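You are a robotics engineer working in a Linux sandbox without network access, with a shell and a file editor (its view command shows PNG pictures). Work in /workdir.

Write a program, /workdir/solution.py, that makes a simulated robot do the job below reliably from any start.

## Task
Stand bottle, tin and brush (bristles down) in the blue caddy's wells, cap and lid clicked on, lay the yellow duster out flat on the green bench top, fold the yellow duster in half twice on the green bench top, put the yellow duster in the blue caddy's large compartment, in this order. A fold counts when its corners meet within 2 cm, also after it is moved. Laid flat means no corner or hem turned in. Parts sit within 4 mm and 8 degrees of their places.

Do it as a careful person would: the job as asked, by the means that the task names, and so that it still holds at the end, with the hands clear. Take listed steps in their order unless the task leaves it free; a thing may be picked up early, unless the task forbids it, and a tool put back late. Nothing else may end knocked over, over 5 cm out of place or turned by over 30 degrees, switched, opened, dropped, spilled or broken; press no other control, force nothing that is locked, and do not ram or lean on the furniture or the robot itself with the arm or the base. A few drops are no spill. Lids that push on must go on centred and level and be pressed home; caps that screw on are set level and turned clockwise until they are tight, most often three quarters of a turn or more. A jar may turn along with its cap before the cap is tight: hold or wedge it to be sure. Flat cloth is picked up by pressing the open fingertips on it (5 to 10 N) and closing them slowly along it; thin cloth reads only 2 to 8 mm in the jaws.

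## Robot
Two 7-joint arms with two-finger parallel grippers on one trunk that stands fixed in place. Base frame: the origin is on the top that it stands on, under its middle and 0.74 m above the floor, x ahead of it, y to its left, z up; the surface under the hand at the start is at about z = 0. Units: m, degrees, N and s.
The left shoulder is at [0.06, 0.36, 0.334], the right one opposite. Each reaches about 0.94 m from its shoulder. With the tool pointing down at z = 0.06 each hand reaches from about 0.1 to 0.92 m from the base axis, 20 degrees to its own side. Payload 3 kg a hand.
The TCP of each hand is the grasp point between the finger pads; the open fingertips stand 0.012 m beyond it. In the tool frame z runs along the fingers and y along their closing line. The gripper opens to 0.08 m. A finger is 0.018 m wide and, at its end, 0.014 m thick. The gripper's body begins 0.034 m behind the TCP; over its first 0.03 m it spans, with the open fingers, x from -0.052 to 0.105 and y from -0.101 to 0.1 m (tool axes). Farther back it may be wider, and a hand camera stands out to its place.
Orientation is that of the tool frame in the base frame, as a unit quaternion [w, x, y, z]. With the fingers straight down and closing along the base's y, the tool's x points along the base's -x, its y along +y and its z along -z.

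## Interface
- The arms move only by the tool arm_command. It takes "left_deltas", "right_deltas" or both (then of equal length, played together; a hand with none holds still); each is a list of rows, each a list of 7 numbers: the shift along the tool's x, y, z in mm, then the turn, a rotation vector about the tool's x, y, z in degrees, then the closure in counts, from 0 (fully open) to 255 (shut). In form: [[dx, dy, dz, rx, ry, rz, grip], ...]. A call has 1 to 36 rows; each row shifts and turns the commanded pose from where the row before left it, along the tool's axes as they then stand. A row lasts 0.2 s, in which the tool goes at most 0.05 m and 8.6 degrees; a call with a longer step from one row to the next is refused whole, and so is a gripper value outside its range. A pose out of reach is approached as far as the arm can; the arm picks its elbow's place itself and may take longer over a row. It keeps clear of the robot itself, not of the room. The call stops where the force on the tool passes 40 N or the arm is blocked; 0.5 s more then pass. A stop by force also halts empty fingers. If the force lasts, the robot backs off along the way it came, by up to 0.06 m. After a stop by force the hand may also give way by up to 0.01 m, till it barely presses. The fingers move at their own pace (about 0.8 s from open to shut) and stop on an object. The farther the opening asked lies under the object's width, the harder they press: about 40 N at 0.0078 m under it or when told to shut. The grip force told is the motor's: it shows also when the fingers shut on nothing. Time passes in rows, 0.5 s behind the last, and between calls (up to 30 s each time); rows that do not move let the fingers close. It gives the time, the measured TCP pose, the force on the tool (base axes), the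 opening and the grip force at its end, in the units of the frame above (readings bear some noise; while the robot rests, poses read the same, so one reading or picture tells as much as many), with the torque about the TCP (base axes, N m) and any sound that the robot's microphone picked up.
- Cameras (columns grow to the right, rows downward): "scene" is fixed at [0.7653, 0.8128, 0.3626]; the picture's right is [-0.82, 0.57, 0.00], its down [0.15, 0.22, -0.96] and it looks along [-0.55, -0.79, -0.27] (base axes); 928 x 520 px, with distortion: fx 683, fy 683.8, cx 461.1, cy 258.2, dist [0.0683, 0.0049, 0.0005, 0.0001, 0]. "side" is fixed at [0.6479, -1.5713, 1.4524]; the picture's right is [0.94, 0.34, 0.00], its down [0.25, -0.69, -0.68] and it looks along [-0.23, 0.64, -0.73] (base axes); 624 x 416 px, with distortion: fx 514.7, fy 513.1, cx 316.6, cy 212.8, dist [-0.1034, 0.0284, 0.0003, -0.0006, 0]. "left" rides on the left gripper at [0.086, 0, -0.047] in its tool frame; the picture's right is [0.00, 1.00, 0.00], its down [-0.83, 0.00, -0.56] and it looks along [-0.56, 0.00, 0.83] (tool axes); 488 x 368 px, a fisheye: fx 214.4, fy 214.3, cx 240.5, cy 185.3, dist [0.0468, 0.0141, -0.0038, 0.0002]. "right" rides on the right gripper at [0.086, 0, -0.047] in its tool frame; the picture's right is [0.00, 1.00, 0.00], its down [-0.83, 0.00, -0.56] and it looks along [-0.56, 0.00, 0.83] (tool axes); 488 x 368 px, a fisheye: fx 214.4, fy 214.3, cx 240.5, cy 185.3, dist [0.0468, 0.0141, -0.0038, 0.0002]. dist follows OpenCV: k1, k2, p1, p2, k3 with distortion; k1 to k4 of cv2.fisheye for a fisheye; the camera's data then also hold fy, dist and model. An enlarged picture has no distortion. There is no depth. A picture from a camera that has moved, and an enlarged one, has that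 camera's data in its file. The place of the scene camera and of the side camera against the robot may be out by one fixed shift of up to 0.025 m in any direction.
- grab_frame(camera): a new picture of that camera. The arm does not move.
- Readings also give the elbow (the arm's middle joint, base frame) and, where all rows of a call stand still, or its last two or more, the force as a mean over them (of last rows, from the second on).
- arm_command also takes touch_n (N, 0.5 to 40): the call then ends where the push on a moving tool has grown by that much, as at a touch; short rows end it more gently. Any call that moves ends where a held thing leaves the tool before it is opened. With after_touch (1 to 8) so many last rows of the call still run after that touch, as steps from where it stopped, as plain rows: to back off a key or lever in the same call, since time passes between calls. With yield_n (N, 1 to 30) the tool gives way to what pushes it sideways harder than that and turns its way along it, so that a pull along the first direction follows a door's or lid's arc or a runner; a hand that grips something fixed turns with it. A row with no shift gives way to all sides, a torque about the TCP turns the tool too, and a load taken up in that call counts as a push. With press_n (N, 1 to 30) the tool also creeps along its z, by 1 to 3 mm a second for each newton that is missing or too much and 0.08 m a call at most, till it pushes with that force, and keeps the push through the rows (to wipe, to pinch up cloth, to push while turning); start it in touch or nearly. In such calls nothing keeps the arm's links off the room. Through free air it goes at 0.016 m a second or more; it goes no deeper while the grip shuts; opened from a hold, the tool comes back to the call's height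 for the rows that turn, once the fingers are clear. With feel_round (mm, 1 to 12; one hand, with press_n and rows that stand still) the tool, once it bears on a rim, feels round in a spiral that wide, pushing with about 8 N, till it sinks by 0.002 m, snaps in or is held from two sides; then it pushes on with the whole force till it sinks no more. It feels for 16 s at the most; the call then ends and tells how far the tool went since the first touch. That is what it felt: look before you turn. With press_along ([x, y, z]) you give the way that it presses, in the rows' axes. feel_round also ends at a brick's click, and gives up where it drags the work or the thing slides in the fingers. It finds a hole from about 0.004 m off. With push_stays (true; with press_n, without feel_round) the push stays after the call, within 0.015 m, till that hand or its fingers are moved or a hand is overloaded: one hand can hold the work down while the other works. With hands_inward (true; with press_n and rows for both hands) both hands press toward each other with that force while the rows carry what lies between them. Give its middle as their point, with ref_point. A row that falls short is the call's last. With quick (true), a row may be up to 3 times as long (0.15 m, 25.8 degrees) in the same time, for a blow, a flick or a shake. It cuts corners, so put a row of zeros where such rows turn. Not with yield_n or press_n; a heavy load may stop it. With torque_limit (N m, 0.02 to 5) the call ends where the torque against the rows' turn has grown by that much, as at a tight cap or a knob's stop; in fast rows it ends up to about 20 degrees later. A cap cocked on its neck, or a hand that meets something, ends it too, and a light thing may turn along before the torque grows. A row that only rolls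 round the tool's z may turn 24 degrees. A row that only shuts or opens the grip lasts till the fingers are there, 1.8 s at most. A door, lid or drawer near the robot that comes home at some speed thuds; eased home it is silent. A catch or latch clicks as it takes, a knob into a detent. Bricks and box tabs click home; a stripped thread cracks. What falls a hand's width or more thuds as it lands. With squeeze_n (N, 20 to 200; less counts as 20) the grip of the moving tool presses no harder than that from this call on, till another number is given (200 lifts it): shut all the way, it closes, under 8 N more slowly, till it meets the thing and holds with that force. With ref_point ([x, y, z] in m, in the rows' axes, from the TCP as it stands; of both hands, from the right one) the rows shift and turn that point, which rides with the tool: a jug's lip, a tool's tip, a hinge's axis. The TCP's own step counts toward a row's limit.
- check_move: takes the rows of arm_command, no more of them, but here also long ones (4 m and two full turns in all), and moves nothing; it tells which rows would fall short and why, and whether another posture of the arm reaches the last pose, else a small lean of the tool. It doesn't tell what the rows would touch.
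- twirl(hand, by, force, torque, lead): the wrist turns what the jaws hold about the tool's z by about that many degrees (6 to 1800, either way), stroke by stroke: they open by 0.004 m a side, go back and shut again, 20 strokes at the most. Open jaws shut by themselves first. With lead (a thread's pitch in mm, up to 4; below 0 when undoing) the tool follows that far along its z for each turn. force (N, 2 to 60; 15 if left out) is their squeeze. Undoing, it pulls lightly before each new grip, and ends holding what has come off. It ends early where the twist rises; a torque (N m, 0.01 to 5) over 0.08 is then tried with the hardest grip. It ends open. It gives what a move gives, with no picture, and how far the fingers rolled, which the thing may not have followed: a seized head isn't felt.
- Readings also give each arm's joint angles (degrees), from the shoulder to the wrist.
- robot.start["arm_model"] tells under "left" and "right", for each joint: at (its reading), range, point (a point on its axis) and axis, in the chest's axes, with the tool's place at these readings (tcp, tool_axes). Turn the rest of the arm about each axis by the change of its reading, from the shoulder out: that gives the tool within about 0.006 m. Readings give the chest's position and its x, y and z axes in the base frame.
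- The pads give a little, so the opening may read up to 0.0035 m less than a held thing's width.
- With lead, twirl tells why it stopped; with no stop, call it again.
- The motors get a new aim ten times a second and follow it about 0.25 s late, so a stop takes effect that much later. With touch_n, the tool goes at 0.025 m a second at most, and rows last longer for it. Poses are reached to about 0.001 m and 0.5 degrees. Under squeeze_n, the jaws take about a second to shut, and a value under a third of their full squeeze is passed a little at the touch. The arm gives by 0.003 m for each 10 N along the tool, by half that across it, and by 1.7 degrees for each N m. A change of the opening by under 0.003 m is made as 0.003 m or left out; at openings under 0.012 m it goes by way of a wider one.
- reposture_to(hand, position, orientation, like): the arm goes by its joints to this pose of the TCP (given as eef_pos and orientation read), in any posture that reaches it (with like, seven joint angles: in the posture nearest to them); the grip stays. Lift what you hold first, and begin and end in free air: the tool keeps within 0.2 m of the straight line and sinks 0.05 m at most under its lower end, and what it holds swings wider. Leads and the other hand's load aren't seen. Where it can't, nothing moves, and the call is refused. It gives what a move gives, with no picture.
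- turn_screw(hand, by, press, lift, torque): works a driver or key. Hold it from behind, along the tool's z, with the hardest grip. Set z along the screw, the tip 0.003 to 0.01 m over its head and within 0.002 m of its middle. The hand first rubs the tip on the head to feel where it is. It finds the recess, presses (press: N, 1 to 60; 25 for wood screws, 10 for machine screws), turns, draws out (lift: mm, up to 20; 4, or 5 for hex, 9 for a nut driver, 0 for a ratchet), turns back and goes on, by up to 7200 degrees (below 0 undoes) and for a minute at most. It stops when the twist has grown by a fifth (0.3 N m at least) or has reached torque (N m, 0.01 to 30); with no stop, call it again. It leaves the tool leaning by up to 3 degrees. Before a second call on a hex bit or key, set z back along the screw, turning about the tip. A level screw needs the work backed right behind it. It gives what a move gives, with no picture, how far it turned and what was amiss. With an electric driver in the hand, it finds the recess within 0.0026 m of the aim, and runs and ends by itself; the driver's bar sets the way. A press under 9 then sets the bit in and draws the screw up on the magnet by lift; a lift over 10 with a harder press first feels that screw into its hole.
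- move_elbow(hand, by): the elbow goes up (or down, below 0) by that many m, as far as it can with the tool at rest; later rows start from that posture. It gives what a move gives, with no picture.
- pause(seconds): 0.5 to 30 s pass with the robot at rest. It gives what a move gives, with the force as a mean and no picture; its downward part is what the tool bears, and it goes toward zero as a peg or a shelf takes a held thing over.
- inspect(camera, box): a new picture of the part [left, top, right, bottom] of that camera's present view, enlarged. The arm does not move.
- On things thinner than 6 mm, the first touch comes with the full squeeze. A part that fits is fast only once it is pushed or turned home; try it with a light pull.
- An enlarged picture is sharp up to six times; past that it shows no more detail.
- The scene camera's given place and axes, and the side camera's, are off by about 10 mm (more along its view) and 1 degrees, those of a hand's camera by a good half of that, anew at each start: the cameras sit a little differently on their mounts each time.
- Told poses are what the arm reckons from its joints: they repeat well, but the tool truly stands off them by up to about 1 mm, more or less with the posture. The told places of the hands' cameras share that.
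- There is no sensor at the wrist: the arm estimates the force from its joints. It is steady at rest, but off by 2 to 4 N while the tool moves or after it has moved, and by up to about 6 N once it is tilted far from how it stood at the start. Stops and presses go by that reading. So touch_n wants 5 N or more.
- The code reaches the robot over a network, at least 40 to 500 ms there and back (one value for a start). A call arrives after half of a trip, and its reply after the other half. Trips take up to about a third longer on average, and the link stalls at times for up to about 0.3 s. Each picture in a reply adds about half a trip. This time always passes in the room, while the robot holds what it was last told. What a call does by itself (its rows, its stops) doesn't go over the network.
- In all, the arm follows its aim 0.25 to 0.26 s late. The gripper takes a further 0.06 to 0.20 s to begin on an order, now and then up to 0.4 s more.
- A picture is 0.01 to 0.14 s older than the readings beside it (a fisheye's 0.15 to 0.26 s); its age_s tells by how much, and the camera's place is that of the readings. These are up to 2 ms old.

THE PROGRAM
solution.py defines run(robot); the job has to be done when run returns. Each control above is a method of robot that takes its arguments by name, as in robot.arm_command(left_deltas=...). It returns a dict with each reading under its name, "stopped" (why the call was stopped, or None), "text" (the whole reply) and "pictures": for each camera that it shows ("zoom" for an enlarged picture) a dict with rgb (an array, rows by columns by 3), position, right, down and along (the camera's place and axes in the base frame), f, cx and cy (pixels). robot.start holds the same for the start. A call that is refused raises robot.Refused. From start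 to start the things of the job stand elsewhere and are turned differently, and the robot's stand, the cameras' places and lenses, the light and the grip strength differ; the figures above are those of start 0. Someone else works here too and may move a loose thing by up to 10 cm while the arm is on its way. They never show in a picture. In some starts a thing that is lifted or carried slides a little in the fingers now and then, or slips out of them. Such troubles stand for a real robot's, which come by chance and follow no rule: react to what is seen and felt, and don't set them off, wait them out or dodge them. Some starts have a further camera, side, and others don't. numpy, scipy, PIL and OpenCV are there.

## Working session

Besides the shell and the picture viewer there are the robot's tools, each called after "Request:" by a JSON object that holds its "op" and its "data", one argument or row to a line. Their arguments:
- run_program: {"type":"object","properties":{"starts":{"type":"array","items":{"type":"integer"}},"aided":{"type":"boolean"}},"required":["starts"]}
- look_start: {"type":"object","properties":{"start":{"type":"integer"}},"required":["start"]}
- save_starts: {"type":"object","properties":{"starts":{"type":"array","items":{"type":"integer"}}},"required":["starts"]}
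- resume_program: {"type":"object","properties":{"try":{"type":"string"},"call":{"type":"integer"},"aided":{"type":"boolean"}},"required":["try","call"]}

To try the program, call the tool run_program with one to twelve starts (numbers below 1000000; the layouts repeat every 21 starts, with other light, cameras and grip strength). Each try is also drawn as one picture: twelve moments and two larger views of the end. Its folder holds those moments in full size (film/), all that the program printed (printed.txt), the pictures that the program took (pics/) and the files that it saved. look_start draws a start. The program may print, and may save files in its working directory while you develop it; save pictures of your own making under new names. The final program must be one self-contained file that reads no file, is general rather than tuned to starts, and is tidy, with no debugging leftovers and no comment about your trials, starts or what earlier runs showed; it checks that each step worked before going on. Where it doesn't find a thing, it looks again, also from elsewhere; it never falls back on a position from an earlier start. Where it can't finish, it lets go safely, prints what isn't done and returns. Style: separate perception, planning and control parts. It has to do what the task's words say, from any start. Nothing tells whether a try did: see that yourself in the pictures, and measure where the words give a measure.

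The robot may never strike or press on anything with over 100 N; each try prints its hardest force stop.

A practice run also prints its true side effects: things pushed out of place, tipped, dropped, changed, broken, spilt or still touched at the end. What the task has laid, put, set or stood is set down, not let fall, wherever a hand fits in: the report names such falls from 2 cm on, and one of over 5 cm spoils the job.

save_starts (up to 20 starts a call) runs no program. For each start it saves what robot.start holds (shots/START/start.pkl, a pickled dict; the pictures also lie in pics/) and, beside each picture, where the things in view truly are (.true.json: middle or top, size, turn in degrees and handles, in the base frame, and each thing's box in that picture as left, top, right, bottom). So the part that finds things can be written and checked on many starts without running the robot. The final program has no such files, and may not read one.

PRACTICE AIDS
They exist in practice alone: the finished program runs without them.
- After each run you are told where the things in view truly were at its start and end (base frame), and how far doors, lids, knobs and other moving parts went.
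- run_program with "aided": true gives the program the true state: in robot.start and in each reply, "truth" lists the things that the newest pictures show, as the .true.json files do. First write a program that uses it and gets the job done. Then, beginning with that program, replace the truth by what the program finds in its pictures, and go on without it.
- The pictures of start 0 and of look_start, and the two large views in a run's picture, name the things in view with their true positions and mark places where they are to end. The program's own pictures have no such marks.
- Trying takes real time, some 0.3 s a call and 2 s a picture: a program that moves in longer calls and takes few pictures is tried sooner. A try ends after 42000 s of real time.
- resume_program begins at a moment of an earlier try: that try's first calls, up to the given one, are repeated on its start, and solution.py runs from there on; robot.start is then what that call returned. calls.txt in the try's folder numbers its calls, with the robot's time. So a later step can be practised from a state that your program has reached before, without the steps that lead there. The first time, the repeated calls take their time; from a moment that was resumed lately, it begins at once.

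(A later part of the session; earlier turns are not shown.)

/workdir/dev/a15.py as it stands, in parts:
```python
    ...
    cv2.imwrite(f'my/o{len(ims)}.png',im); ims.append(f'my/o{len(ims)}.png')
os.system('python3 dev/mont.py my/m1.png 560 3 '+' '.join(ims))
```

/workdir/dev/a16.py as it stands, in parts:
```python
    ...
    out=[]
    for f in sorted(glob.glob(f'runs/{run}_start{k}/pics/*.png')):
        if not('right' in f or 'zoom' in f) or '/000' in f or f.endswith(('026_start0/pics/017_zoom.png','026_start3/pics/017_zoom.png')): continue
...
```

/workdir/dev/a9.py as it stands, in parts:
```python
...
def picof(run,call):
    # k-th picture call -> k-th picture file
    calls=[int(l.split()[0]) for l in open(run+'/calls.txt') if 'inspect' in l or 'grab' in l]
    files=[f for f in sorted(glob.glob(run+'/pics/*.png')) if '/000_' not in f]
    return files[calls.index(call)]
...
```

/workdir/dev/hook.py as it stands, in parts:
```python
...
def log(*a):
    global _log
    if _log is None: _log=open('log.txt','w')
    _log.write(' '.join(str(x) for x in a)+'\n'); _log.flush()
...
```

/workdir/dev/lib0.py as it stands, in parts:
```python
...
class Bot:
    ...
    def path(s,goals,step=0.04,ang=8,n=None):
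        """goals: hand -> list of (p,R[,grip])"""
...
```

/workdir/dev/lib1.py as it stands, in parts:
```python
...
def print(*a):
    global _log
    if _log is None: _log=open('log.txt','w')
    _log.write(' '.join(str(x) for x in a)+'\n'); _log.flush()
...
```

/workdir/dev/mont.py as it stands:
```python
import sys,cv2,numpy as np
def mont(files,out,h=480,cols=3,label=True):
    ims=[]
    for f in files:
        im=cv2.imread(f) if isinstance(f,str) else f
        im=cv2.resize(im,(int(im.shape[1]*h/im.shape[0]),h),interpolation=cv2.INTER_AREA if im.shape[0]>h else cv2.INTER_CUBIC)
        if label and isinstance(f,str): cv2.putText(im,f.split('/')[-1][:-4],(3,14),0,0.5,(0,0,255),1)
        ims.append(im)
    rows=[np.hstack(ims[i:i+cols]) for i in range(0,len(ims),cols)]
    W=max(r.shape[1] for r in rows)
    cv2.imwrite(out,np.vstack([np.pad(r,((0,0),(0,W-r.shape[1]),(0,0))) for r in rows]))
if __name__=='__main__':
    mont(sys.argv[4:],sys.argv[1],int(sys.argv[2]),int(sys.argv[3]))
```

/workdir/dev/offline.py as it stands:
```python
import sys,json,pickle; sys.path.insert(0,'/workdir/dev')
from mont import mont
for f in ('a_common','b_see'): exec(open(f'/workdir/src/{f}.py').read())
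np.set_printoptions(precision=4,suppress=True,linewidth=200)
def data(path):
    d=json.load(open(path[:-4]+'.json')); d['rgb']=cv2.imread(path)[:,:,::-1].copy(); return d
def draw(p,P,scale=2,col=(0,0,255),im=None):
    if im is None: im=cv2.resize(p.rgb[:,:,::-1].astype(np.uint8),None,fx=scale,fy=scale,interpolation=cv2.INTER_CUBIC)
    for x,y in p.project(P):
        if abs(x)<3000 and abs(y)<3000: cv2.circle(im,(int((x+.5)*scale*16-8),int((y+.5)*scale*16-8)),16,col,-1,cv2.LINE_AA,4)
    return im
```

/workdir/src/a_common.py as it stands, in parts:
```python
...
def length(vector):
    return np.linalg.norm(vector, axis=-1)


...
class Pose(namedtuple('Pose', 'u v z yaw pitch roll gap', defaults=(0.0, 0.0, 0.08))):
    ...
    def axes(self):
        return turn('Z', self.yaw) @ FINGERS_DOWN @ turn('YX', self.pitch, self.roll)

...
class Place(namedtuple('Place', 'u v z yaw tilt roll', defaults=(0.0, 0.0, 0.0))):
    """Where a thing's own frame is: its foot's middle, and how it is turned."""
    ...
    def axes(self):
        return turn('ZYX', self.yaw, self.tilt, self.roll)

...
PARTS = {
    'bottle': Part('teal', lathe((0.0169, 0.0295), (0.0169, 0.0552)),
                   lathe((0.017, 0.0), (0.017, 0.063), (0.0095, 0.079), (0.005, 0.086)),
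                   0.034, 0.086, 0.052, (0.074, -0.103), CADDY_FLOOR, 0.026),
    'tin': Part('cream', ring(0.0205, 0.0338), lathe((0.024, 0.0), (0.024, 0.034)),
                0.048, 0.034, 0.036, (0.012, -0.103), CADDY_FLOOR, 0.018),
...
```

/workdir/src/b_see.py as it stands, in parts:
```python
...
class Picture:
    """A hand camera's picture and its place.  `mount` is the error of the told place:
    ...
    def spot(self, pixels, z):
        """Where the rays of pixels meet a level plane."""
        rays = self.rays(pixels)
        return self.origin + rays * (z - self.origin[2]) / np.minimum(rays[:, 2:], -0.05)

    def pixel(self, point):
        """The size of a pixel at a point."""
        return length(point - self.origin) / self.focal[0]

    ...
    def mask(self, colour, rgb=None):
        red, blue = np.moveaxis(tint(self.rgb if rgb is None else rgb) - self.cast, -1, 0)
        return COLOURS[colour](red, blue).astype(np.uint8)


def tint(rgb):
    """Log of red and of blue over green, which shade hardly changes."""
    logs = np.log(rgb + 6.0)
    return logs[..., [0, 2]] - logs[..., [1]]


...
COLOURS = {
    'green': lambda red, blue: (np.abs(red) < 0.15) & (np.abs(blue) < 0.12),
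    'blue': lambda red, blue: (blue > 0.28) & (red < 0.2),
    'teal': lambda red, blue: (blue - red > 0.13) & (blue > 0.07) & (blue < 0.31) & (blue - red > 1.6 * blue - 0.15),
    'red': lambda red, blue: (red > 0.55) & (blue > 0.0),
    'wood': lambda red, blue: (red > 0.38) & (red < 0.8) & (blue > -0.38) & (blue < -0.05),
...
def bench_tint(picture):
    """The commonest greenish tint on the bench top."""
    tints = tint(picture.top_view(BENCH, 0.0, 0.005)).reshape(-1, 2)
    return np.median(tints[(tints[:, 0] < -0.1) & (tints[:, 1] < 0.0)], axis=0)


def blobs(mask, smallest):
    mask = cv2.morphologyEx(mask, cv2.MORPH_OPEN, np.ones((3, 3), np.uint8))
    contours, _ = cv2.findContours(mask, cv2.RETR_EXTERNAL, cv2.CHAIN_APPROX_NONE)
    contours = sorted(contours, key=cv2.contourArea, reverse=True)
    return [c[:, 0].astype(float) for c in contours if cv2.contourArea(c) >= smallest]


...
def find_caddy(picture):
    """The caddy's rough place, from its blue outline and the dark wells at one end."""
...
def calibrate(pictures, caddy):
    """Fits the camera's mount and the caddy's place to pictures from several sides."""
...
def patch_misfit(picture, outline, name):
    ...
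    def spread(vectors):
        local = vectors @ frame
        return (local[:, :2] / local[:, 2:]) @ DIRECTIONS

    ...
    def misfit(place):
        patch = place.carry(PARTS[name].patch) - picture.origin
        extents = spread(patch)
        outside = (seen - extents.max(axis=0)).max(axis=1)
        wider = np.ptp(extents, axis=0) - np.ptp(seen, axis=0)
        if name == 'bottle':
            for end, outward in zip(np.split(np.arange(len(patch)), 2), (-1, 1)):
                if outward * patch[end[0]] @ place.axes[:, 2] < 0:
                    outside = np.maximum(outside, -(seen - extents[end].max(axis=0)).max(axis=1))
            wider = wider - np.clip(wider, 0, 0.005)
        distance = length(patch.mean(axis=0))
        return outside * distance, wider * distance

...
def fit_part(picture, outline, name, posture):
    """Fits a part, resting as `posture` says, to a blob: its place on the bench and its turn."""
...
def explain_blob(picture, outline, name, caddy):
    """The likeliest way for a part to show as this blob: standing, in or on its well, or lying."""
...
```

Request:
{"op": "run_program", "data": {
  "starts": [4,3],
  "aided": true
}}

```text
start 4: the program ran to its end; ended at 206 s after 233 calls; force stops 0; side effects: none; picture: runs/027_start4/film.png
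truly, at the start (base frame, m): spray bottle middle [0.025, 0.18, 0.051], turned 133.0 degrees; polish tin middle [0.111, 0.212, 0.025], turned 133.0 degrees; grille brush middle [0.219, 0.311, 0.025], turned 133.0 degrees; teal cap middle [0.081, 0.135, 0.02], turned 133.0 degrees; red lid middle [0.17, 0.267, 0.014], turned 133.0 degrees; yellow duster middle [0.354, -0.015, 0.019], its own corners [[0.332, -0.123, 0.001], [0.287, -0.022, 0.001], [0.302, -0.011, 0.013], [0.46, -0.025, 0.001]], 25% lying open; green bench top top [0.248, -0.177, 0.0], turned 135.0 degrees; blue caddy's large compartment top [0.636, -0.24, 0.004], turned 135.0 degrees; blue caddy middle [0.608, -0.269, 0.013], turned 135.0 degrees
truly, at the end (base frame, m): spray bottle middle [0.025, 0.18, 0.051], turned 133.0 degrees; polish tin middle [0.545, -0.349, 0.021], turned 133.0 degrees; grille brush middle [0.492, -0.299, 0.021], turned 136.0 degrees; teal cap middle [0.078, 0.128, 0.02], turned 135.0 degrees; red lid middle [0.545, -0.349, 0.037], turned 139.0 degrees; yellow duster middle [0.354, -0.015, 0.019], its own corners [[0.332, -0.123, 0.001], [0.287, -0.022, 0.001], [0.302, -0.011, 0.013], [0.46, -0.025, 0.001]], 25% lying open; green bench top top [0.248, -0.177, 0.0], turned 135.0 degrees; blue caddy's large compartment top [0.637, -0.24, 0.004], turned 135.0 degrees; blue caddy middle [0.609, -0.268, 0.013], turned 135.0 degrees; orange t-shirt middle [0.365, -0.671, 0.044], its own corners (two of the hem, then the upper outer ends) [[0.426, -0.599, 0.004], [0.371, -0.692, 0.002], [0.331, -0.523, 0.012], [0.456, -0.665, 0.001]], the middle of its top edge [0.264, -0.727, 0.004], 12% lying open; panel kit board middle [0.405, -0.238, -0.186], turned 135.0 degrees
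the bottle was not found
the cap could not be put in its place

start 3: the program ran to its end; ended at 199 s after 216 calls; force stops 0; side effects: none; picture: runs/027_start3/film.png
truly, at the start (base frame, m): spray bottle middle [0.015, 0.152, 0.051], turned 131.0 degrees; polish tin middle [0.102, 0.181, 0.025], turned 131.0 degrees; grille brush middle [0.212, 0.277, 0.025], turned 131.0 degrees; teal cap middle [0.069, 0.105, 0.02], turned 131.0 degrees; red lid middle [0.162, 0.234, 0.014], turned 131.0 degrees; yellow duster middle [0.354, -0.015, 0.019], its own corners [[0.332, -0.123, 0.001], [0.287, -0.022, 0.001], [0.302, -0.011, 0.013], [0.46, -0.025, 0.001]], 25% lying open; green bench top top [0.248, -0.177, 0.0], turned 135.0 degrees; blue caddy's large compartment top [0.636, -0.24, 0.004], turned 135.0 degrees; blue caddy middle [0.608, -0.269, 0.013], turned 135.0 degrees
truly, at the end (base frame, m): spray bottle middle [0.015, 0.152, 0.051], turned 131.0 degrees; polish tin middle [0.548, -0.348, 0.021], turned 132.0 degrees; grille brush middle [0.494, -0.295, 0.021], turned 136.0 degrees; teal cap middle [0.06, 0.104, 0.02], turned 132.0 degrees; red lid middle [0.548, -0.348, 0.037], turned 132.0 degrees; yellow duster middle [0.354, -0.015, 0.019], its own corners [[0.332, -0.123, 0.001], [0.287, -0.022, 0.001], [0.302, -0.011, 0.013], [0.46, -0.025, 0.001]], 25% lying open; green bench top top [0.248, -0.177, 0.0], turned 135.0 degrees; blue caddy's large compartment top [0.641, -0.237, 0.004], turned 135.0 degrees; blue caddy middle [0.613, -0.265, 0.013], turned 135.0 degrees; lens ring middle [0.674, -0.45, -0.181], turned 135.0 degrees; speaker module middle [0.593, -0.532, -0.172], turned 135.0 degrees; orange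 t-shirt middle [0.365, -0.671, 0.044], its own corners (two of the hem, then the upper outer ends) [[0.426, -0.599, 0.004], [0.371, -0.692, 0.002], [0.331, -0.523, 0.012], [0.456, -0.665, 0.001]], the middle of its top edge [0.264, -0.727, 0.004], 12% lying open; panel kit board middle [0.405, -0.238, -0.186], turned 135.0 degrees; green terminal plug middle [0.499, -0.633, -0.175], turned 135.0 degrees
the bottle was not found
the cap could not be put in its place
```

```bash
cd /workdir; cat > dev/lg.sh <<'EOF'
#!/bin/bash
# compact log view: lg.sh run from to
sed -e 's/, 0.0000, 0.0000)/)/g; s/  */ /g; s/ gf [0-9]* q.*//; s/0\.\([0-9]\)/.\1/g' runs/$1/log.txt | grep -v "grab_frame$\|inspect$\|check ok$" | sed -n "${2:-1},${3:-100000}p" | cut -c1-${4:-170}
EOF
chmod +x dev/lg.sh; dev/lg.sh 027_start4 8 110 150
```

```text
 #1 t3.0 w12 swing l [-.1253 .7498 .2925] [-.2 5. .1] F [2. 0. 1.] gap .0801
 #2 t5.1 w23 r [.3881 .2623 .3462] [10.1 19.9 .1] F [ 1. 1. -0.] gap .0801
 #4 t8.3 w41 r [.6208 .1354 .1599] [ 2.1 -7.8 .1] F [1. 0. 0.] gap .0801
 #7 t11.2 w57 r [.6218 .1361 .16 ] [91.9 -8.1 -.1] F [ 2. -1. -1.] gap .0801
 #10 t14.0 w74 r [.6205 .1365 .1604] [-177.8 -7.7 -.1] F [ 0. -1. -2.] gap .0801
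 = calibrate [] ([-.0021 .0015 -.0068 .0042 -.0025 -.0069], (.6198, .2397, .0000, .2639), .0002)
 = see_parts [] {tin:(-.0706, .2258, .0080, 0), brush:(-.0642, .3704, .0080, -3.3206), lid:(-.0688, .3053, .0080, 0), cap:(-.0401, .1484, .0080, 0)}
>> pack (., bottle)
 = see_parts [] {bottle:(-.1051, .1395, .0080, 0)}
>> approach (., bottle)
 #14 t18.3 w99 swing r [.0144 .1991 .1704] [-176.2 -15. 0. ] F [ 1. -0. -2.] gap .0801
 = see_parts [] {}
 #17 t21.3 w114 r [-.1048 .1399 .1383] [-176.3 -15. .1] F [-0. -0. 0.] gap .0499
 = see_parts [] {}
 #19 t22.6 w121 r [-.1043 .1404 .16 ] [-176.3 -15. .1] F [ 1. -0. -1.] gap .0499
<< approach None
 = see_parts [] {}
 #21 t26.3 w138 r [.3868 .2652 .3469] [10.4 2.1 -.1] F [-0. -0. -1.] gap .0801
 = track_caddy [] (.6199, .2395, .0000, .1546)
 = see_parts [] {}
 #23 t29.0 w152 r [.0634 .2322 .2855] [150. 2.1 -.3] F [-0. 0. -1.] gap .0801
 = track_caddy [] None
 = see_parts [] {}
 #25 t32.2 w167 r [.6517 .1551 .3488] [60. 19.5 -0. ] F [-2. -2. -2.] gap .0801
 = track_caddy [] (.6194, .2388, .0000, .2341)
 = see_parts [] {}
 #27 t34.5 w179 r [ .5602 -.0764 .347 ] [19.9 20. .2] F [-0. -0. -2.] gap .0801
 = track_caddy [] (.6180, .2389, .0000, -.1849)
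 = see_parts [] {}
STUCK the bottle was not found
>> pack (., tin)
>> approach (., tin)
 #29 t39.8 w204 swing r [.0487 .2147 .1703] [175.3 -14.9 .3] F [ 3. -1. -2.] gap .0801
 = see_parts [] {tin:(-.0714, .2277, .0080, 0)}
 #32 t41.9 w216 r [-.0706 .2285 .0866] [174.6 -15.1 -.3] F [-1. -1. -0.] gap .064
 = see_parts [] {tin:(-.0720, .2280, .0080, 0)}
<< approach (-.0720, .2280, .0440, 174.9399, -15, 0, .0640)
>> pick (., tin, (-.0720, .2280, .0440, 174.9399, -15, 0, .0640))
 #34 t43.6 w225 r [-.0726 .2276 .0441] [174.7 -15.1 -.2] F [ 1. -1. -2.] gap .064
 #35 t45.3 w233 r [-.0723 .2275 .056 ] [175.2 -14.8 .2] F [ 0. -0. -2.] gap .0469
 T tin [-.0714 .227 .036 ] yaw 133.0 tilt 0
<< pick True
>> seat (., tin, (-.0720, .2280, .0440, 174.9399, -15, 0, .0640))
>> carry (., tin, (-.0720, .2280, .0440, 174.9399, -15, 0, .0640), (.6296, .1358, .0040, -.1849), .0400)
 T tin [-.0707 .2277 .036 ] yaw 133.0 tilt 0
 #37 t53.3 w282 r [.6305 .1363 .0761] [174.8 -14.9 .2] F [-1. -2. -0.] gap .0469
 T tin [.6314 .1365 .057 ] yaw 132.0 tilt 0
<< carry (.6296, .1358, .0400, 174.9399, -15, 0, .0600)
 = track_caddy [] (.6200, .2393, .0000, .2306)
 #39 t54.7 w293 r [.6318 .1371 .062 ] [175.5 -15.1 -.1] F [-0. -1. 1.] gap .0469
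 T tin [.6322 .1372 .042 ] yaw 133.0 tilt 0
 #40 t56.8 w304 r [.6323 .1366 .0399] [175.5 -15.1 -.1] F [ 1. -2. -0.] gap .0469
 STOP stopped in row 6 (right hand): the force on the tool changed by as much as was asked; the commanded 
 T tin [.6329 .1365 .021 ] yaw 133.0 tilt 0
 #41 t58.6 w312 r [.6324 .1364 .1598] [175.5 -15. -.2] F [ 1. -1. -1.] gap .0598
<< seat True
>> is_seated (., tin)
 = track_caddy [] (.6203, .2394, .0000, .2913)
 = see_parts [] {}
<< is_seated False
 = see_parts [] {tin:(.6332, .1360, .0040, .2913)}
>> approach (., tin)
 = see_parts [] {tin:(.6333, .1360, .0040, .2913)}
 #47 t63.6 w337 r [.6334 .1356 .0831] [ 91. -14.9 .1] F [ 1. 1. -1.] gap .0638
 = see_parts [] {tin:(.6327, .1356, .0040, 0)}
<< approach (.6327, .1356, .0400, 9.9772, -15, 0, .0640)
>> pick (., tin, (.6327, .1356, .0400, 9.9772, -15, 0, .0640))
 #49 t65.2 w345 r [.6331 .1358 .0401] [ 91. -15. .2] F [ 1. -1. 3.] gap .0638
 #50 t66.8 w354 r [.6322 .1355 .0517] [ 91.1 -15.2 -.2] F [-0. -1. 1.] gap .0469
 T tin [.6322 .1372 .032 ] yaw 132.0 tilt 0
 T caddy [.6194 .2404 .013 ] yaw 135.0 tilt 0
<< pick True
>> seat (., tin, (.6327, .1356, .0400, 9.9772, -15, 0, .0640))
>> carry (., tin, (.6327, .1356, .0400, 9.9772, -15, 0, .0640), (.6329, .1364, .0040, .2913), .0400)
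 #52 t69.1 w366 r [.6333 .1363 .0757] [ 91.1 -15.2 -.2] F [ 2. 0. -4.] gap .0469
 T tin [.6329 .1379 .056 ] yaw 132.0 tilt 0
<< carry (.6329, .1364, .0400, 9.9772, -15, 0, .0600)
 = track_caddy [] (.6201, .2396, .0000, .0922)
 #54 t7.6 w376 r [.6327 .1363 .0626] [ 9.5 -14.7 -.1] F [ 1. 1. -1.] gap .0469
 T tin [.6329 .1379 .043 ] yaw 132.0 tilt 0
 #55 t72.7 w387 r [.6319 .1369 .0404] [ 9.5 -14.7 .1] F [ 0. -1. 2.] gap .0469
 STOP stopped in row 6 (right hand): the force on the tool changed by as much as was asked; the commanded 
 T tin [.6322 .1386 .021 ] yaw 132.0 tilt 0
 T caddy [.6201 .2411 .013 ] yaw 135.0 tilt 0
 #56 t74.6 w396 r [.6317 .1365 .1598] [ 9.5 -14.7 .1] F [-0. 0. -2.] gap .0598
<< seat True
>> is_seated (., tin)
 = track_caddy [] (.6207, .2400, .0000, .3480)
 = see_parts [] {tin:(.6321, .1378, .0040, 0)}
<< is_seated True
<< pack None
>> pack (., brush)
>> approach (., brush)
 #59 t78.8 w415 swing r [.0519 .3425 .1694] [166.7 -15.1 .1] F [ 1. 0. -0.] gap .0598
 = see_parts [] {brush:(-.0628, .3734, .0080, -2.1551)}
 #62 t81.2 w426 r [-.0622 .3734 .0872] [177.9 -15.2 -.2] F [ 0. -0. -0.] gap .0378
 = see_parts [] {brush:(-.0659, .3739, .0080, -2.1314)}
<< approach (-.0659, .3739, .0420, 177.8686, -15, 0, .0380)
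>> pick (., brush, (-.0659, .3739, .0420, 177.8686, -15, 0, .0380))
 #64 t82.8 w435 r [-.0655 .3736 .0422] [178.1 -14.7 0. ] F [ 3. 0. -1.] gap .0378
 #65 t84.0 w440 r [-.0658 .3741 .0538] [177.4 -15.1 -.1] F [ 2. 0. -1.] gap .0216
 T brush [-.0658 .3741 .035 ] yaw 133.0 tilt 1
<< pick True
```

```bash
cd /workdir; sed -i 's/s\/0\\.\\(\[0-9\]\\)\/.\\1\/g/s\/\\b0\\.\\([0-9]\\)\/.\\1\/g/' dev/lg.sh; cat dev/lg.sh | tail -1; cat >> dev/offline.py <<'EOF'
import glob,os
def picof(run,call):
    calls=[int(l.split()[0]) for l in open(run+'/calls.txt') if 'inspect' in l or 'grab' in l]
    files=[f for f in sorted(glob.glob(run+'/pics/*.png')) if '/000_' not in f]
    return files[calls.index(call)]
def piccalls(run): return [int(l.split()[0]) for l in open(run+'/calls.txt') if 'inspect' in l or 'grab' in l]
def calib(run):
    k=run.split('start')[-1]; f=f'/workdir/my/mount{k}.pkl'
    if not os.path.exists(f):
        P=[Picture(data(picof(run,c)),np.zeros(6)) for c in piccalls(run)[:7]]; cast=P[0].cast=bench_tint(P[0]); M,c,e=calibrate(P,find_caddy(P[0])); pickle.dump((M,cast),open(f,'wb'))
    return pickle.load(open(f,'rb'))
def pic(run,call): return Picture(data(picof(run,call)),*calib(run))
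def outlines(q,colours,scale=2):
    im=cv2.resize(q.rgb[:,:,::-1].astype(np.uint8),None,fx=scale,fy=scale)
    for c in colours:
        for o in blobs(q.mask(c),20): cv2.polylines(im,[(o*scale+scale/2-.5).astype(np.int32)],True,(255,0,255),1)
    return im
def show(ims,h=500,cols=3,out='my/m1.png'):
    for i,im in enumerate(ims): cv2.imwrite(f'/workdir/my/o{i}.png',im)
    os.system(f'python3 /workdir/dev/mont.py {out} {h} {cols} '+' '.join(f'/workdir/my/o{i}.png' for i in range(len(ims))))
EOF
cat > dev/a17.py <<'EOF'
from offline import *
ims=[]; cad=Place(.62,.24,0,0)
for run,c,n in (('runs/027_start4',18,'bottle'),('runs/027_start4',15,'bottle'),('runs/027_start4',43,'tin'),('runs/027_start3',18,'bottle')):
    q=pic(run,c); ims.append(outlines(q,[PARTS[n].colour]))
    for o in blobs(q.mask(PARTS[n].colour),25)[:2]:
        print(run,c,len(o),np.round(fit_part(q,o,n,Place(0,0,.008)).place[:3],4),fit_part(q,o,n,Place(0,0,.008)).misfit,explain_blob(q,o,n,cad), 2*cv2.minEnclosingCircle(o.astype(np.float32))[1]*q.pixel(q.spot(o,.03).mean(0)))
show(ims,480,4)
EOF
python3 dev/a17.py | sed 's/np.float64//g'
```

```text
sed -e 's/, 0.0000, 0.0000)/)/g; s/  */ /g; s/ gf [0-9]* q.*//; s/\b0\.\([0-9]\)/.\1/g' runs/$1/log.txt | grep -v "grab_frame$\|inspect$\|check ok$" | sed -n "${2:-1},${3:-100000}p" | cut -c1-${4:-170}
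runs/027_start4 18 301 [-0.1096  0.1441  0.008 ] 0.0023579238797327836 Sighting(place=Place(u=(-0.10961017103432691), v=(0.14405369820679767), z=0.008, yaw=0, tilt=0.0, roll=0.0), misfit=(0.002357923879732792)) 0.041070098209545984
runs/027_start4 18 245 [-0.053   0.1516  0.008 ] 0.007104033085294606 Sighting(place=Place(u=(-0.05299676481714446), v=(0.15160157430894053), z=0.008, yaw=0, tilt=0.0, roll=0.0), misfit=(0.007104033085294571)) 0.030958036693555686
runs/027_start4 15 78 [-0.0238  0.1548  0.008 ] 0.006686336043877358 Sighting(place=Place(u=(-0.07356011132456325), v=(0.1659706768695301), z=0.017, yaw=(-25.281673500523237), tilt=90, roll=0.0), misfit=(0.004071219941992611)) 0.03137379051572149
runs/027_start4 15 78 [-0.107   0.1446  0.008 ] 0.002404901730614249 Sighting(place=Place(u=(-0.10701465057765196), v=(0.1445872200236553), z=0.008, yaw=0, tilt=0.0, roll=0.0), misfit=(0.002404901730614256)) 0.04125478541018119
runs/027_start4 43 402 [0.6338 0.1308 0.008 ] 0.00536873867152209 Sighting(place=Place(u=(0.6314710512552497), v=(0.13079749977802496), z=0.004, yaw=0, tilt=0.0, roll=0.0), misfit=(0.004871759160692788)) 0.0393172532933096
runs/027_start3 18 313 [-0.0969  0.1178  0.008 ] 0.00239861073712114 Sighting(place=Place(u=(-0.09692364771712722), v=(0.11779536451707252), z=0.008, yaw=0, tilt=0.0, roll=0.0), misfit=(0.0023986107371211382)) 0.04131275269682066
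runs/027_start3 18 210 [-0.0376  0.1273  0.008 ] 0.008013098179349018 Sighting(place=Place(u=(-0.03760604628874692), v=(0.12733907290015883), z=0.008, yaw=0, tilt=0.0, roll=0.0), misfit=(0.008013098179349016)) 0.027750581312253282
```

View /workdir/my/m1.png

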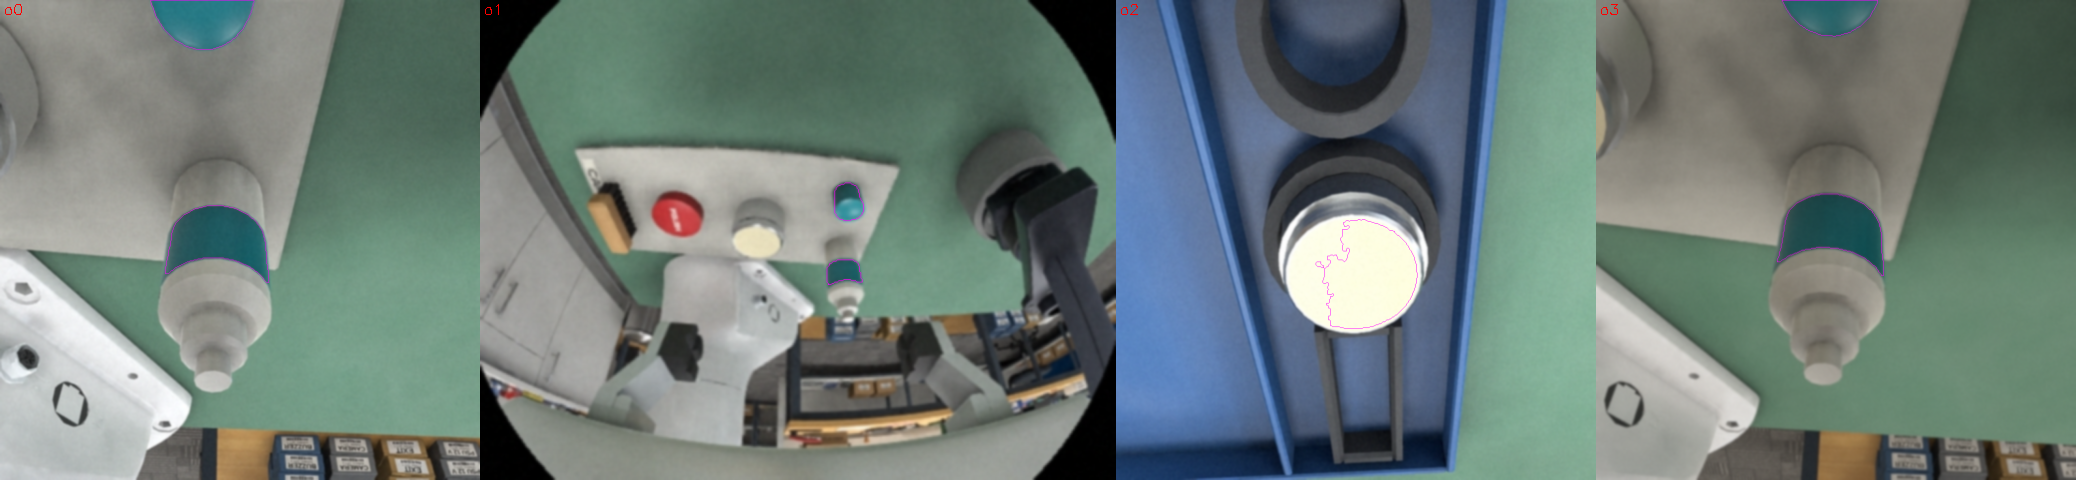

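```bash
cd /workdir; python3 - <<'EOF'
s=open('src/b_see.py').read()
s=s.replace("""            wider = wider - np.clip(wider, 0, 0.005)
""","""            facing = ((PARTS[name].patch * [1, 1, 0]) @ place.axes.T * patch).sum(axis=1) < 0
            wider = np.ptp(extents[facing if facing.any() else slice(None)], axis=0) - np.ptp(seen, axis=0)
            wider -= np.clip(wider, 0, 0.004 / distance)
""")
s=s.replace("""        distance = length(patch.mean(axis=0))
        return outside""","        return outside")
s=s.replace("""        extents = spread(patch)
""","""        extents, distance = spread(patch), length(patch.mean(axis=0))
""")
s=s.replace("""        red, blue = np.moveaxis(tint(self.rgb if rgb is None else rgb) - self.cast, -1, 0)
        return COLOURS[colour](red, blue).astype(np.uint8)""","""        rgb = self.rgb if rgb is None else rgb
        red, blue = np.moveaxis(tint(rgb) - self.cast, -1, 0)
        mask = COLOURS[colour](red, blue)
        if colour == 'cream':                # glare bleaches it
            mask |= (rgb[..., :2].min(axis=-1) > 240) & (rgb[..., 2] < rgb[..., 1] - 9)
        return mask.astype(np.uint8)""")
open('src/b_see.py','w').write(s)
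EOF
python3 dev/a17.py | sed 's/np.float64//g' | cut -c1-80; grep -v "see_parts\|track_caddy" <(dev/lg.sh 027_start4 111 400 130) | grep -A45 ">> seat (., brush\|>> seat (., lid" | head -75; grep -c . runs/027_start4/log.txt; grep "<< \(is_seated\|seat\|pick\|approach\)\|>> pack\|heard" runs/027_start3/log.txt | cut -c1-60 | tr '\n' '|'
```

```text
runs/027_start4 18 301 [-0.1096  0.1441  0.008 ] 0.0003611345429635456 Sighting(
runs/027_start4 18 245 [-0.053   0.1516  0.008 ] 0.0035599684130297043 Sighting(
runs/027_start4 15 78 [-0.0238  0.1548  0.008 ] 0.004833251872114227 Sighting(pl
runs/027_start4 15 78 [-0.107   0.1446  0.008 ] 0.0011776085696300945 Sighting(p
runs/027_start4 43 352 [0.6355 0.1354 0.008 ] 0.0006495889099211234 Sighting(pla
runs/027_start3 18 313 [-0.0969  0.1178  0.008 ] 0.00042629421775922967 Sighting
runs/027_start3 18 210 [-0.0376  0.1273  0.008 ] 0.004535853709282457 Sighting(p
>> seat (., brush, (-.0659, .3739, .0420, 177.8686, -15, 0, .0380))
>> carry (., brush, (-.0659, .3739, .0420, 177.8686, -15, 0, .0380), (.5593, .1366, .0040, .3480), .0420)
 #67 t92.2 w491 r [.5603 .1389 .0756] [-179.1 -14.9 .3] F [-1. -1. -0.] gap .0213
 T brush [.56 .1386 .053 ] yaw 136.0 tilt 1
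 #68 t93.0 w498 r [.56 .1387 .0756] [-179.1 -15. .2] F [-1. -1. -0.] gap .0213
 T brush [.56 .1386 .052 ] yaw 136.0 tilt 1
<< carry (.5593, .1366, .0380, 180.3480, -15, 0, .0340)
 #70 t94.5 w510 r [.5596 .1373 .0628] [-179.7 -15. .3] F [ 0. -1. 1.] gap .0213
 T brush [.5593 .1379 .039 ] yaw 135.0 tilt 1
 #71 t96.4 w522 r [.5596 .137 .0441] [-179.7 -14.8 -.3] F [-1. -2. 1.] gap .0213
 STOP stopped in row 6 (right hand): the force on the tool changed by as much as was asked; the commanded 
 T brush [.5593 .1365 .021 ] yaw 135.0 tilt 0
 #72 t98.3 w533 r [.5597 .1362 .1595] [-179.8 -14.8 -.3] F [ 0. -1. 0.] gap .0343
<< seat True
>> is_seated (., brush)
<< is_seated True
<< pack None
>> pack (., cap)
>> approach (., cap)
 #75 t102.2 w553 swing r [.0797 .1995 .1698] [177.9 -14.8 -.3] F [-0. 1. -1.] gap .0343
 #78 t104.8 w568 r [-.0386 .1516 .0758] [178.1 -15. .2] F [ 2. -2. 0.] gap .0422
<< approach (-.0382, .1517, .0245, 177.6550, -15, 0, .0420)
>> pick (., cap, (-.0382, .1517, .0245, 177.6550, -15, 0, .0420))
 #80 t106.4 w578 r [-.038 .1527 .0243] [177.6 -15. .2] F [2. 1. 1.] gap .0422
 #81 t107.5 w584 r [-.0378 .151 .0364] [177.5 -15.2 -.2] F [2. 1. 0.] gap .0253
 T cap [-.0375 .1506 .031 ] yaw 133.0 tilt 0
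<< pick True
>> seat (., cap, (-.0382, .1517, .0245, 177.6550, -15, 0, .0420))
>> carry (., cap, (-.0382, .1517, .0245, 177.6550, -15, 0, .0420), (.6945, .1381, .0725, .3661), .1120)
 #82 check right hand would fall short: row 3, 4, 5, 6, 7, 8, 9, 10, 11 (row 3: the arm would meet the robot's body; short by .022
 T cap [-.0382 .1513 .031 ] yaw 133.0 tilt 0
 #83 check right hand would fall short: row 4, 5, 6, 7, 8, 9, 10, 11 (row 4: the arm would meet the robot's body; short by .021 m 
 #84 check right hand would fall short: row 2, 3, 4, 5, 6, 7, 8, 9, 10, 11 (row 2: the arm would meet the robot's body; short by .
 #85 check right hand would fall short: row 3, 4, 5, 6, 7, 8, 9, 10, 11 (row 3: the arm would meet the robot's body; short by .022
 #86 check right hand would fall short: row 4, 5, 6, 7, 8, 9, 10, 11 (row 4: the arm would meet the robot's body; short by .021 m 
 #87 check right hand would fall short: row 2, 3, 4, 5, 6, 7, 8, 9, 10, 11 (row 2: the arm would meet the robot's body; short by .
 #88 check right hand would fall short: row 3, 4, 5, 6, 7, 8, 9, 10, 11 (row 3: the arm would meet the robot's body; short by .022
 #89 check right hand would fall short: row 4, 5, 6, 7, 8, 9, 10, 11 (row 4: the arm would meet the robot's body; short by .021 m 
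 #90 check right hand would fall short: row 2, 3, 4, 5, 6, 7, 8, 9, 10, 11 (row 2: the arm would meet the robot's body; short by .
 #91 check right hand would fall short: row 3, 4, 5, 6, 7, 8, 9, 10, 11 (row 3: the arm would meet the robot's body; short by .022
 #92 check right hand would fall short: row 4, 5, 6, 7, 8, 9, 10, 11 (row 4: the arm would meet the robot's body; short by .021 m 
 #93 check right hand would fall short: row 2, 3, 4, 5, 6, 7, 8, 9, 10, 11 (row 2: the arm would meet the robot's body; short by .
<< carry None
 #94 t112.2 w626 r [-.0387 .1518 .1599] [177.5 -15.2 -.2] F [ 0. -1. -2.] gap .0383
 T cap [-.0382 .1513 .02 ] yaw 133.0 tilt 0
<< seat False
--
>> seat (., lid, (-.0683, .3080, .0240, 170.0548, -21, 0, .0660))
>> carry (., lid, (-.0683, .3080, .0240, 170.0548, -21, 0, .0660), (.6325, .1377, .0300, .3661), .0600)
 #203 t180.6 w1106 r [.433 .0336 .0369] [170.1 -21.1 -.3] F [ 1. -1. -2.] gap .0128
 STOP stopped in row 36 (right hand): the held thing left the tool; the commanded pose is now the measured
 T lid [.4066 .0233 .006 ] yaw 138.0 tilt 0
<< carry None
 #204 t182.9 w1122 r [.4328 .0339 .1596] [169.9 -20.9 -.4] F [ 2. -1. -1.] gap .0623
<< seat False
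>> approach (., lid)
 #207 check right hand would fall short: row 3, 4, 5, 6 (row 3: the arm would meet the robot's body; short by .006 m and 13.0 degr
 #208 check right hand would fall short: row 3, 4, 5, 6 (row 3: the arm would meet the robot's body; short by .006 m and 13.0 degr
 #209 check right hand would fall short: row 4, 5, 6, 7 (row 4: the arm would meet the robot's body; short by .005 m and 9.0 degre
 #210 check right hand would fall short: row 3, 4, 5, 6, 7 (row 3: the arm would meet the robot's body; short by .006 m and 16.0 d
 #211 check right hand would fall short: row 3, 4, 5, 6, 7 (row 3: the arm would meet the robot's body; short by .006 m and 16.0 d
 #212 check right hand would fall short: row 3, 4, 5, 6, 7, 8 (row 3: the arm would meet the robot's body; short by .001 m and 3.0
 #213 check right hand would fall short: row 3, 4, 5 (row 3: the arm would meet the robot's body; short by .007 m and 9.0 degrees;
 #214 check right hand would fall short: row 2, 3, 4 (row 2: joint 4 at its end (1 is at the shoulder); short by .007 m and 8.0 de
 #215 check right hand would fall short: row 4, 5 (row 4: the arm would meet the robot's body; short by .093 m and 3.0 degrees; an
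 #216 check right hand would fall short: row 3, 4, 5, 6, 7, 8, 9 (row 3: the arm would meet the robot's body; short by .003 m and 
 #217 check right hand would fall short: row 3, 4, 5, 6, 7, 8 (row 3: joint 4 at its end (1 is at the shoulder); short by .005 m a
 #218 check right hand would fall short: row 3, 4, 5, 6, 7, 8, 9 (row 3: the arm would meet the robot's body; short by .002 m and 
 #220 t188.9 w1161 r [.4072 .0224 .0579] [165.1 -15.4 -.1] F [ 0. -0. 0.] gap .0662
<< approach (.4073, .0224, .0160, 164.8409, -15, 0, .0660)
>> pick (., lid, (.4073, .0224, .0160, 164.8409, -15, 0, .0660))
 #222 t190.5 w1170 r [.4076 .0223 .0161] [164.7 -14.9 .3] F [ 1. -2. 2.] gap .0662
 #223 t192.2 w1181 r [.4069 .0223 .0279] [164.7 -14.8 -.2] F [ 2. 1. -3.] gap .0491
 T lid [.4059 .0226 .018 ] yaw 138.0 tilt 0
<< pick True
451
>> pack (., bottle)|<< approach  None|>> pack (., tin)|<< approach  (-0.0568, 0.2001, 0.0440, 175.4728, -15, 0, 0.0|<< pick  True|<< seat  True|<< is_seated  True|>> pack (., brush)|<< approach  (-0.0459, 0.3460, 0.0420, 176.6032, -15, 0, 0.0|<< pick  True|<< seat  True|<< is_seated  True|>> pack (., cap)|<< approach  (-0.0256, 0.1229, 0.0245, 153.8587, -15, 0, 0.0|<< pick  True|<< seat  False|<< approach  (-0.0261, 0.1220, 0.0245, 153.9705, -15, 0, 0.0|<< pick  True|<< seat  False|<< approach  (-0.0262, 0.1208, 0.0245, 154.0749, -15, 0, 0.0|<< pick  True|<< seat  False|<< approach  (-0.0269, 0.1199, 0.0245, 154.1949, -15, 0, 0.0|<< pick  True|<< seat  False|<< approach  (-0.0282, 0.1186, 0.0245, 154.4197, -15, 0, 0.0|<< pick  True|<< seat  False|<< approach  (-0.0298, 0.1171, 0.0245, 154.7307, -15, 0, 0.0|<< pick  True|<< seat  False|>> pack (., lid)|<< approach  (-0.0508, 0.2801, 0.0240, 170.3140, -15, 0, 0.0|<< pick  True|     * heard : snap|<< seat  True|<<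 is_seated  True|
```

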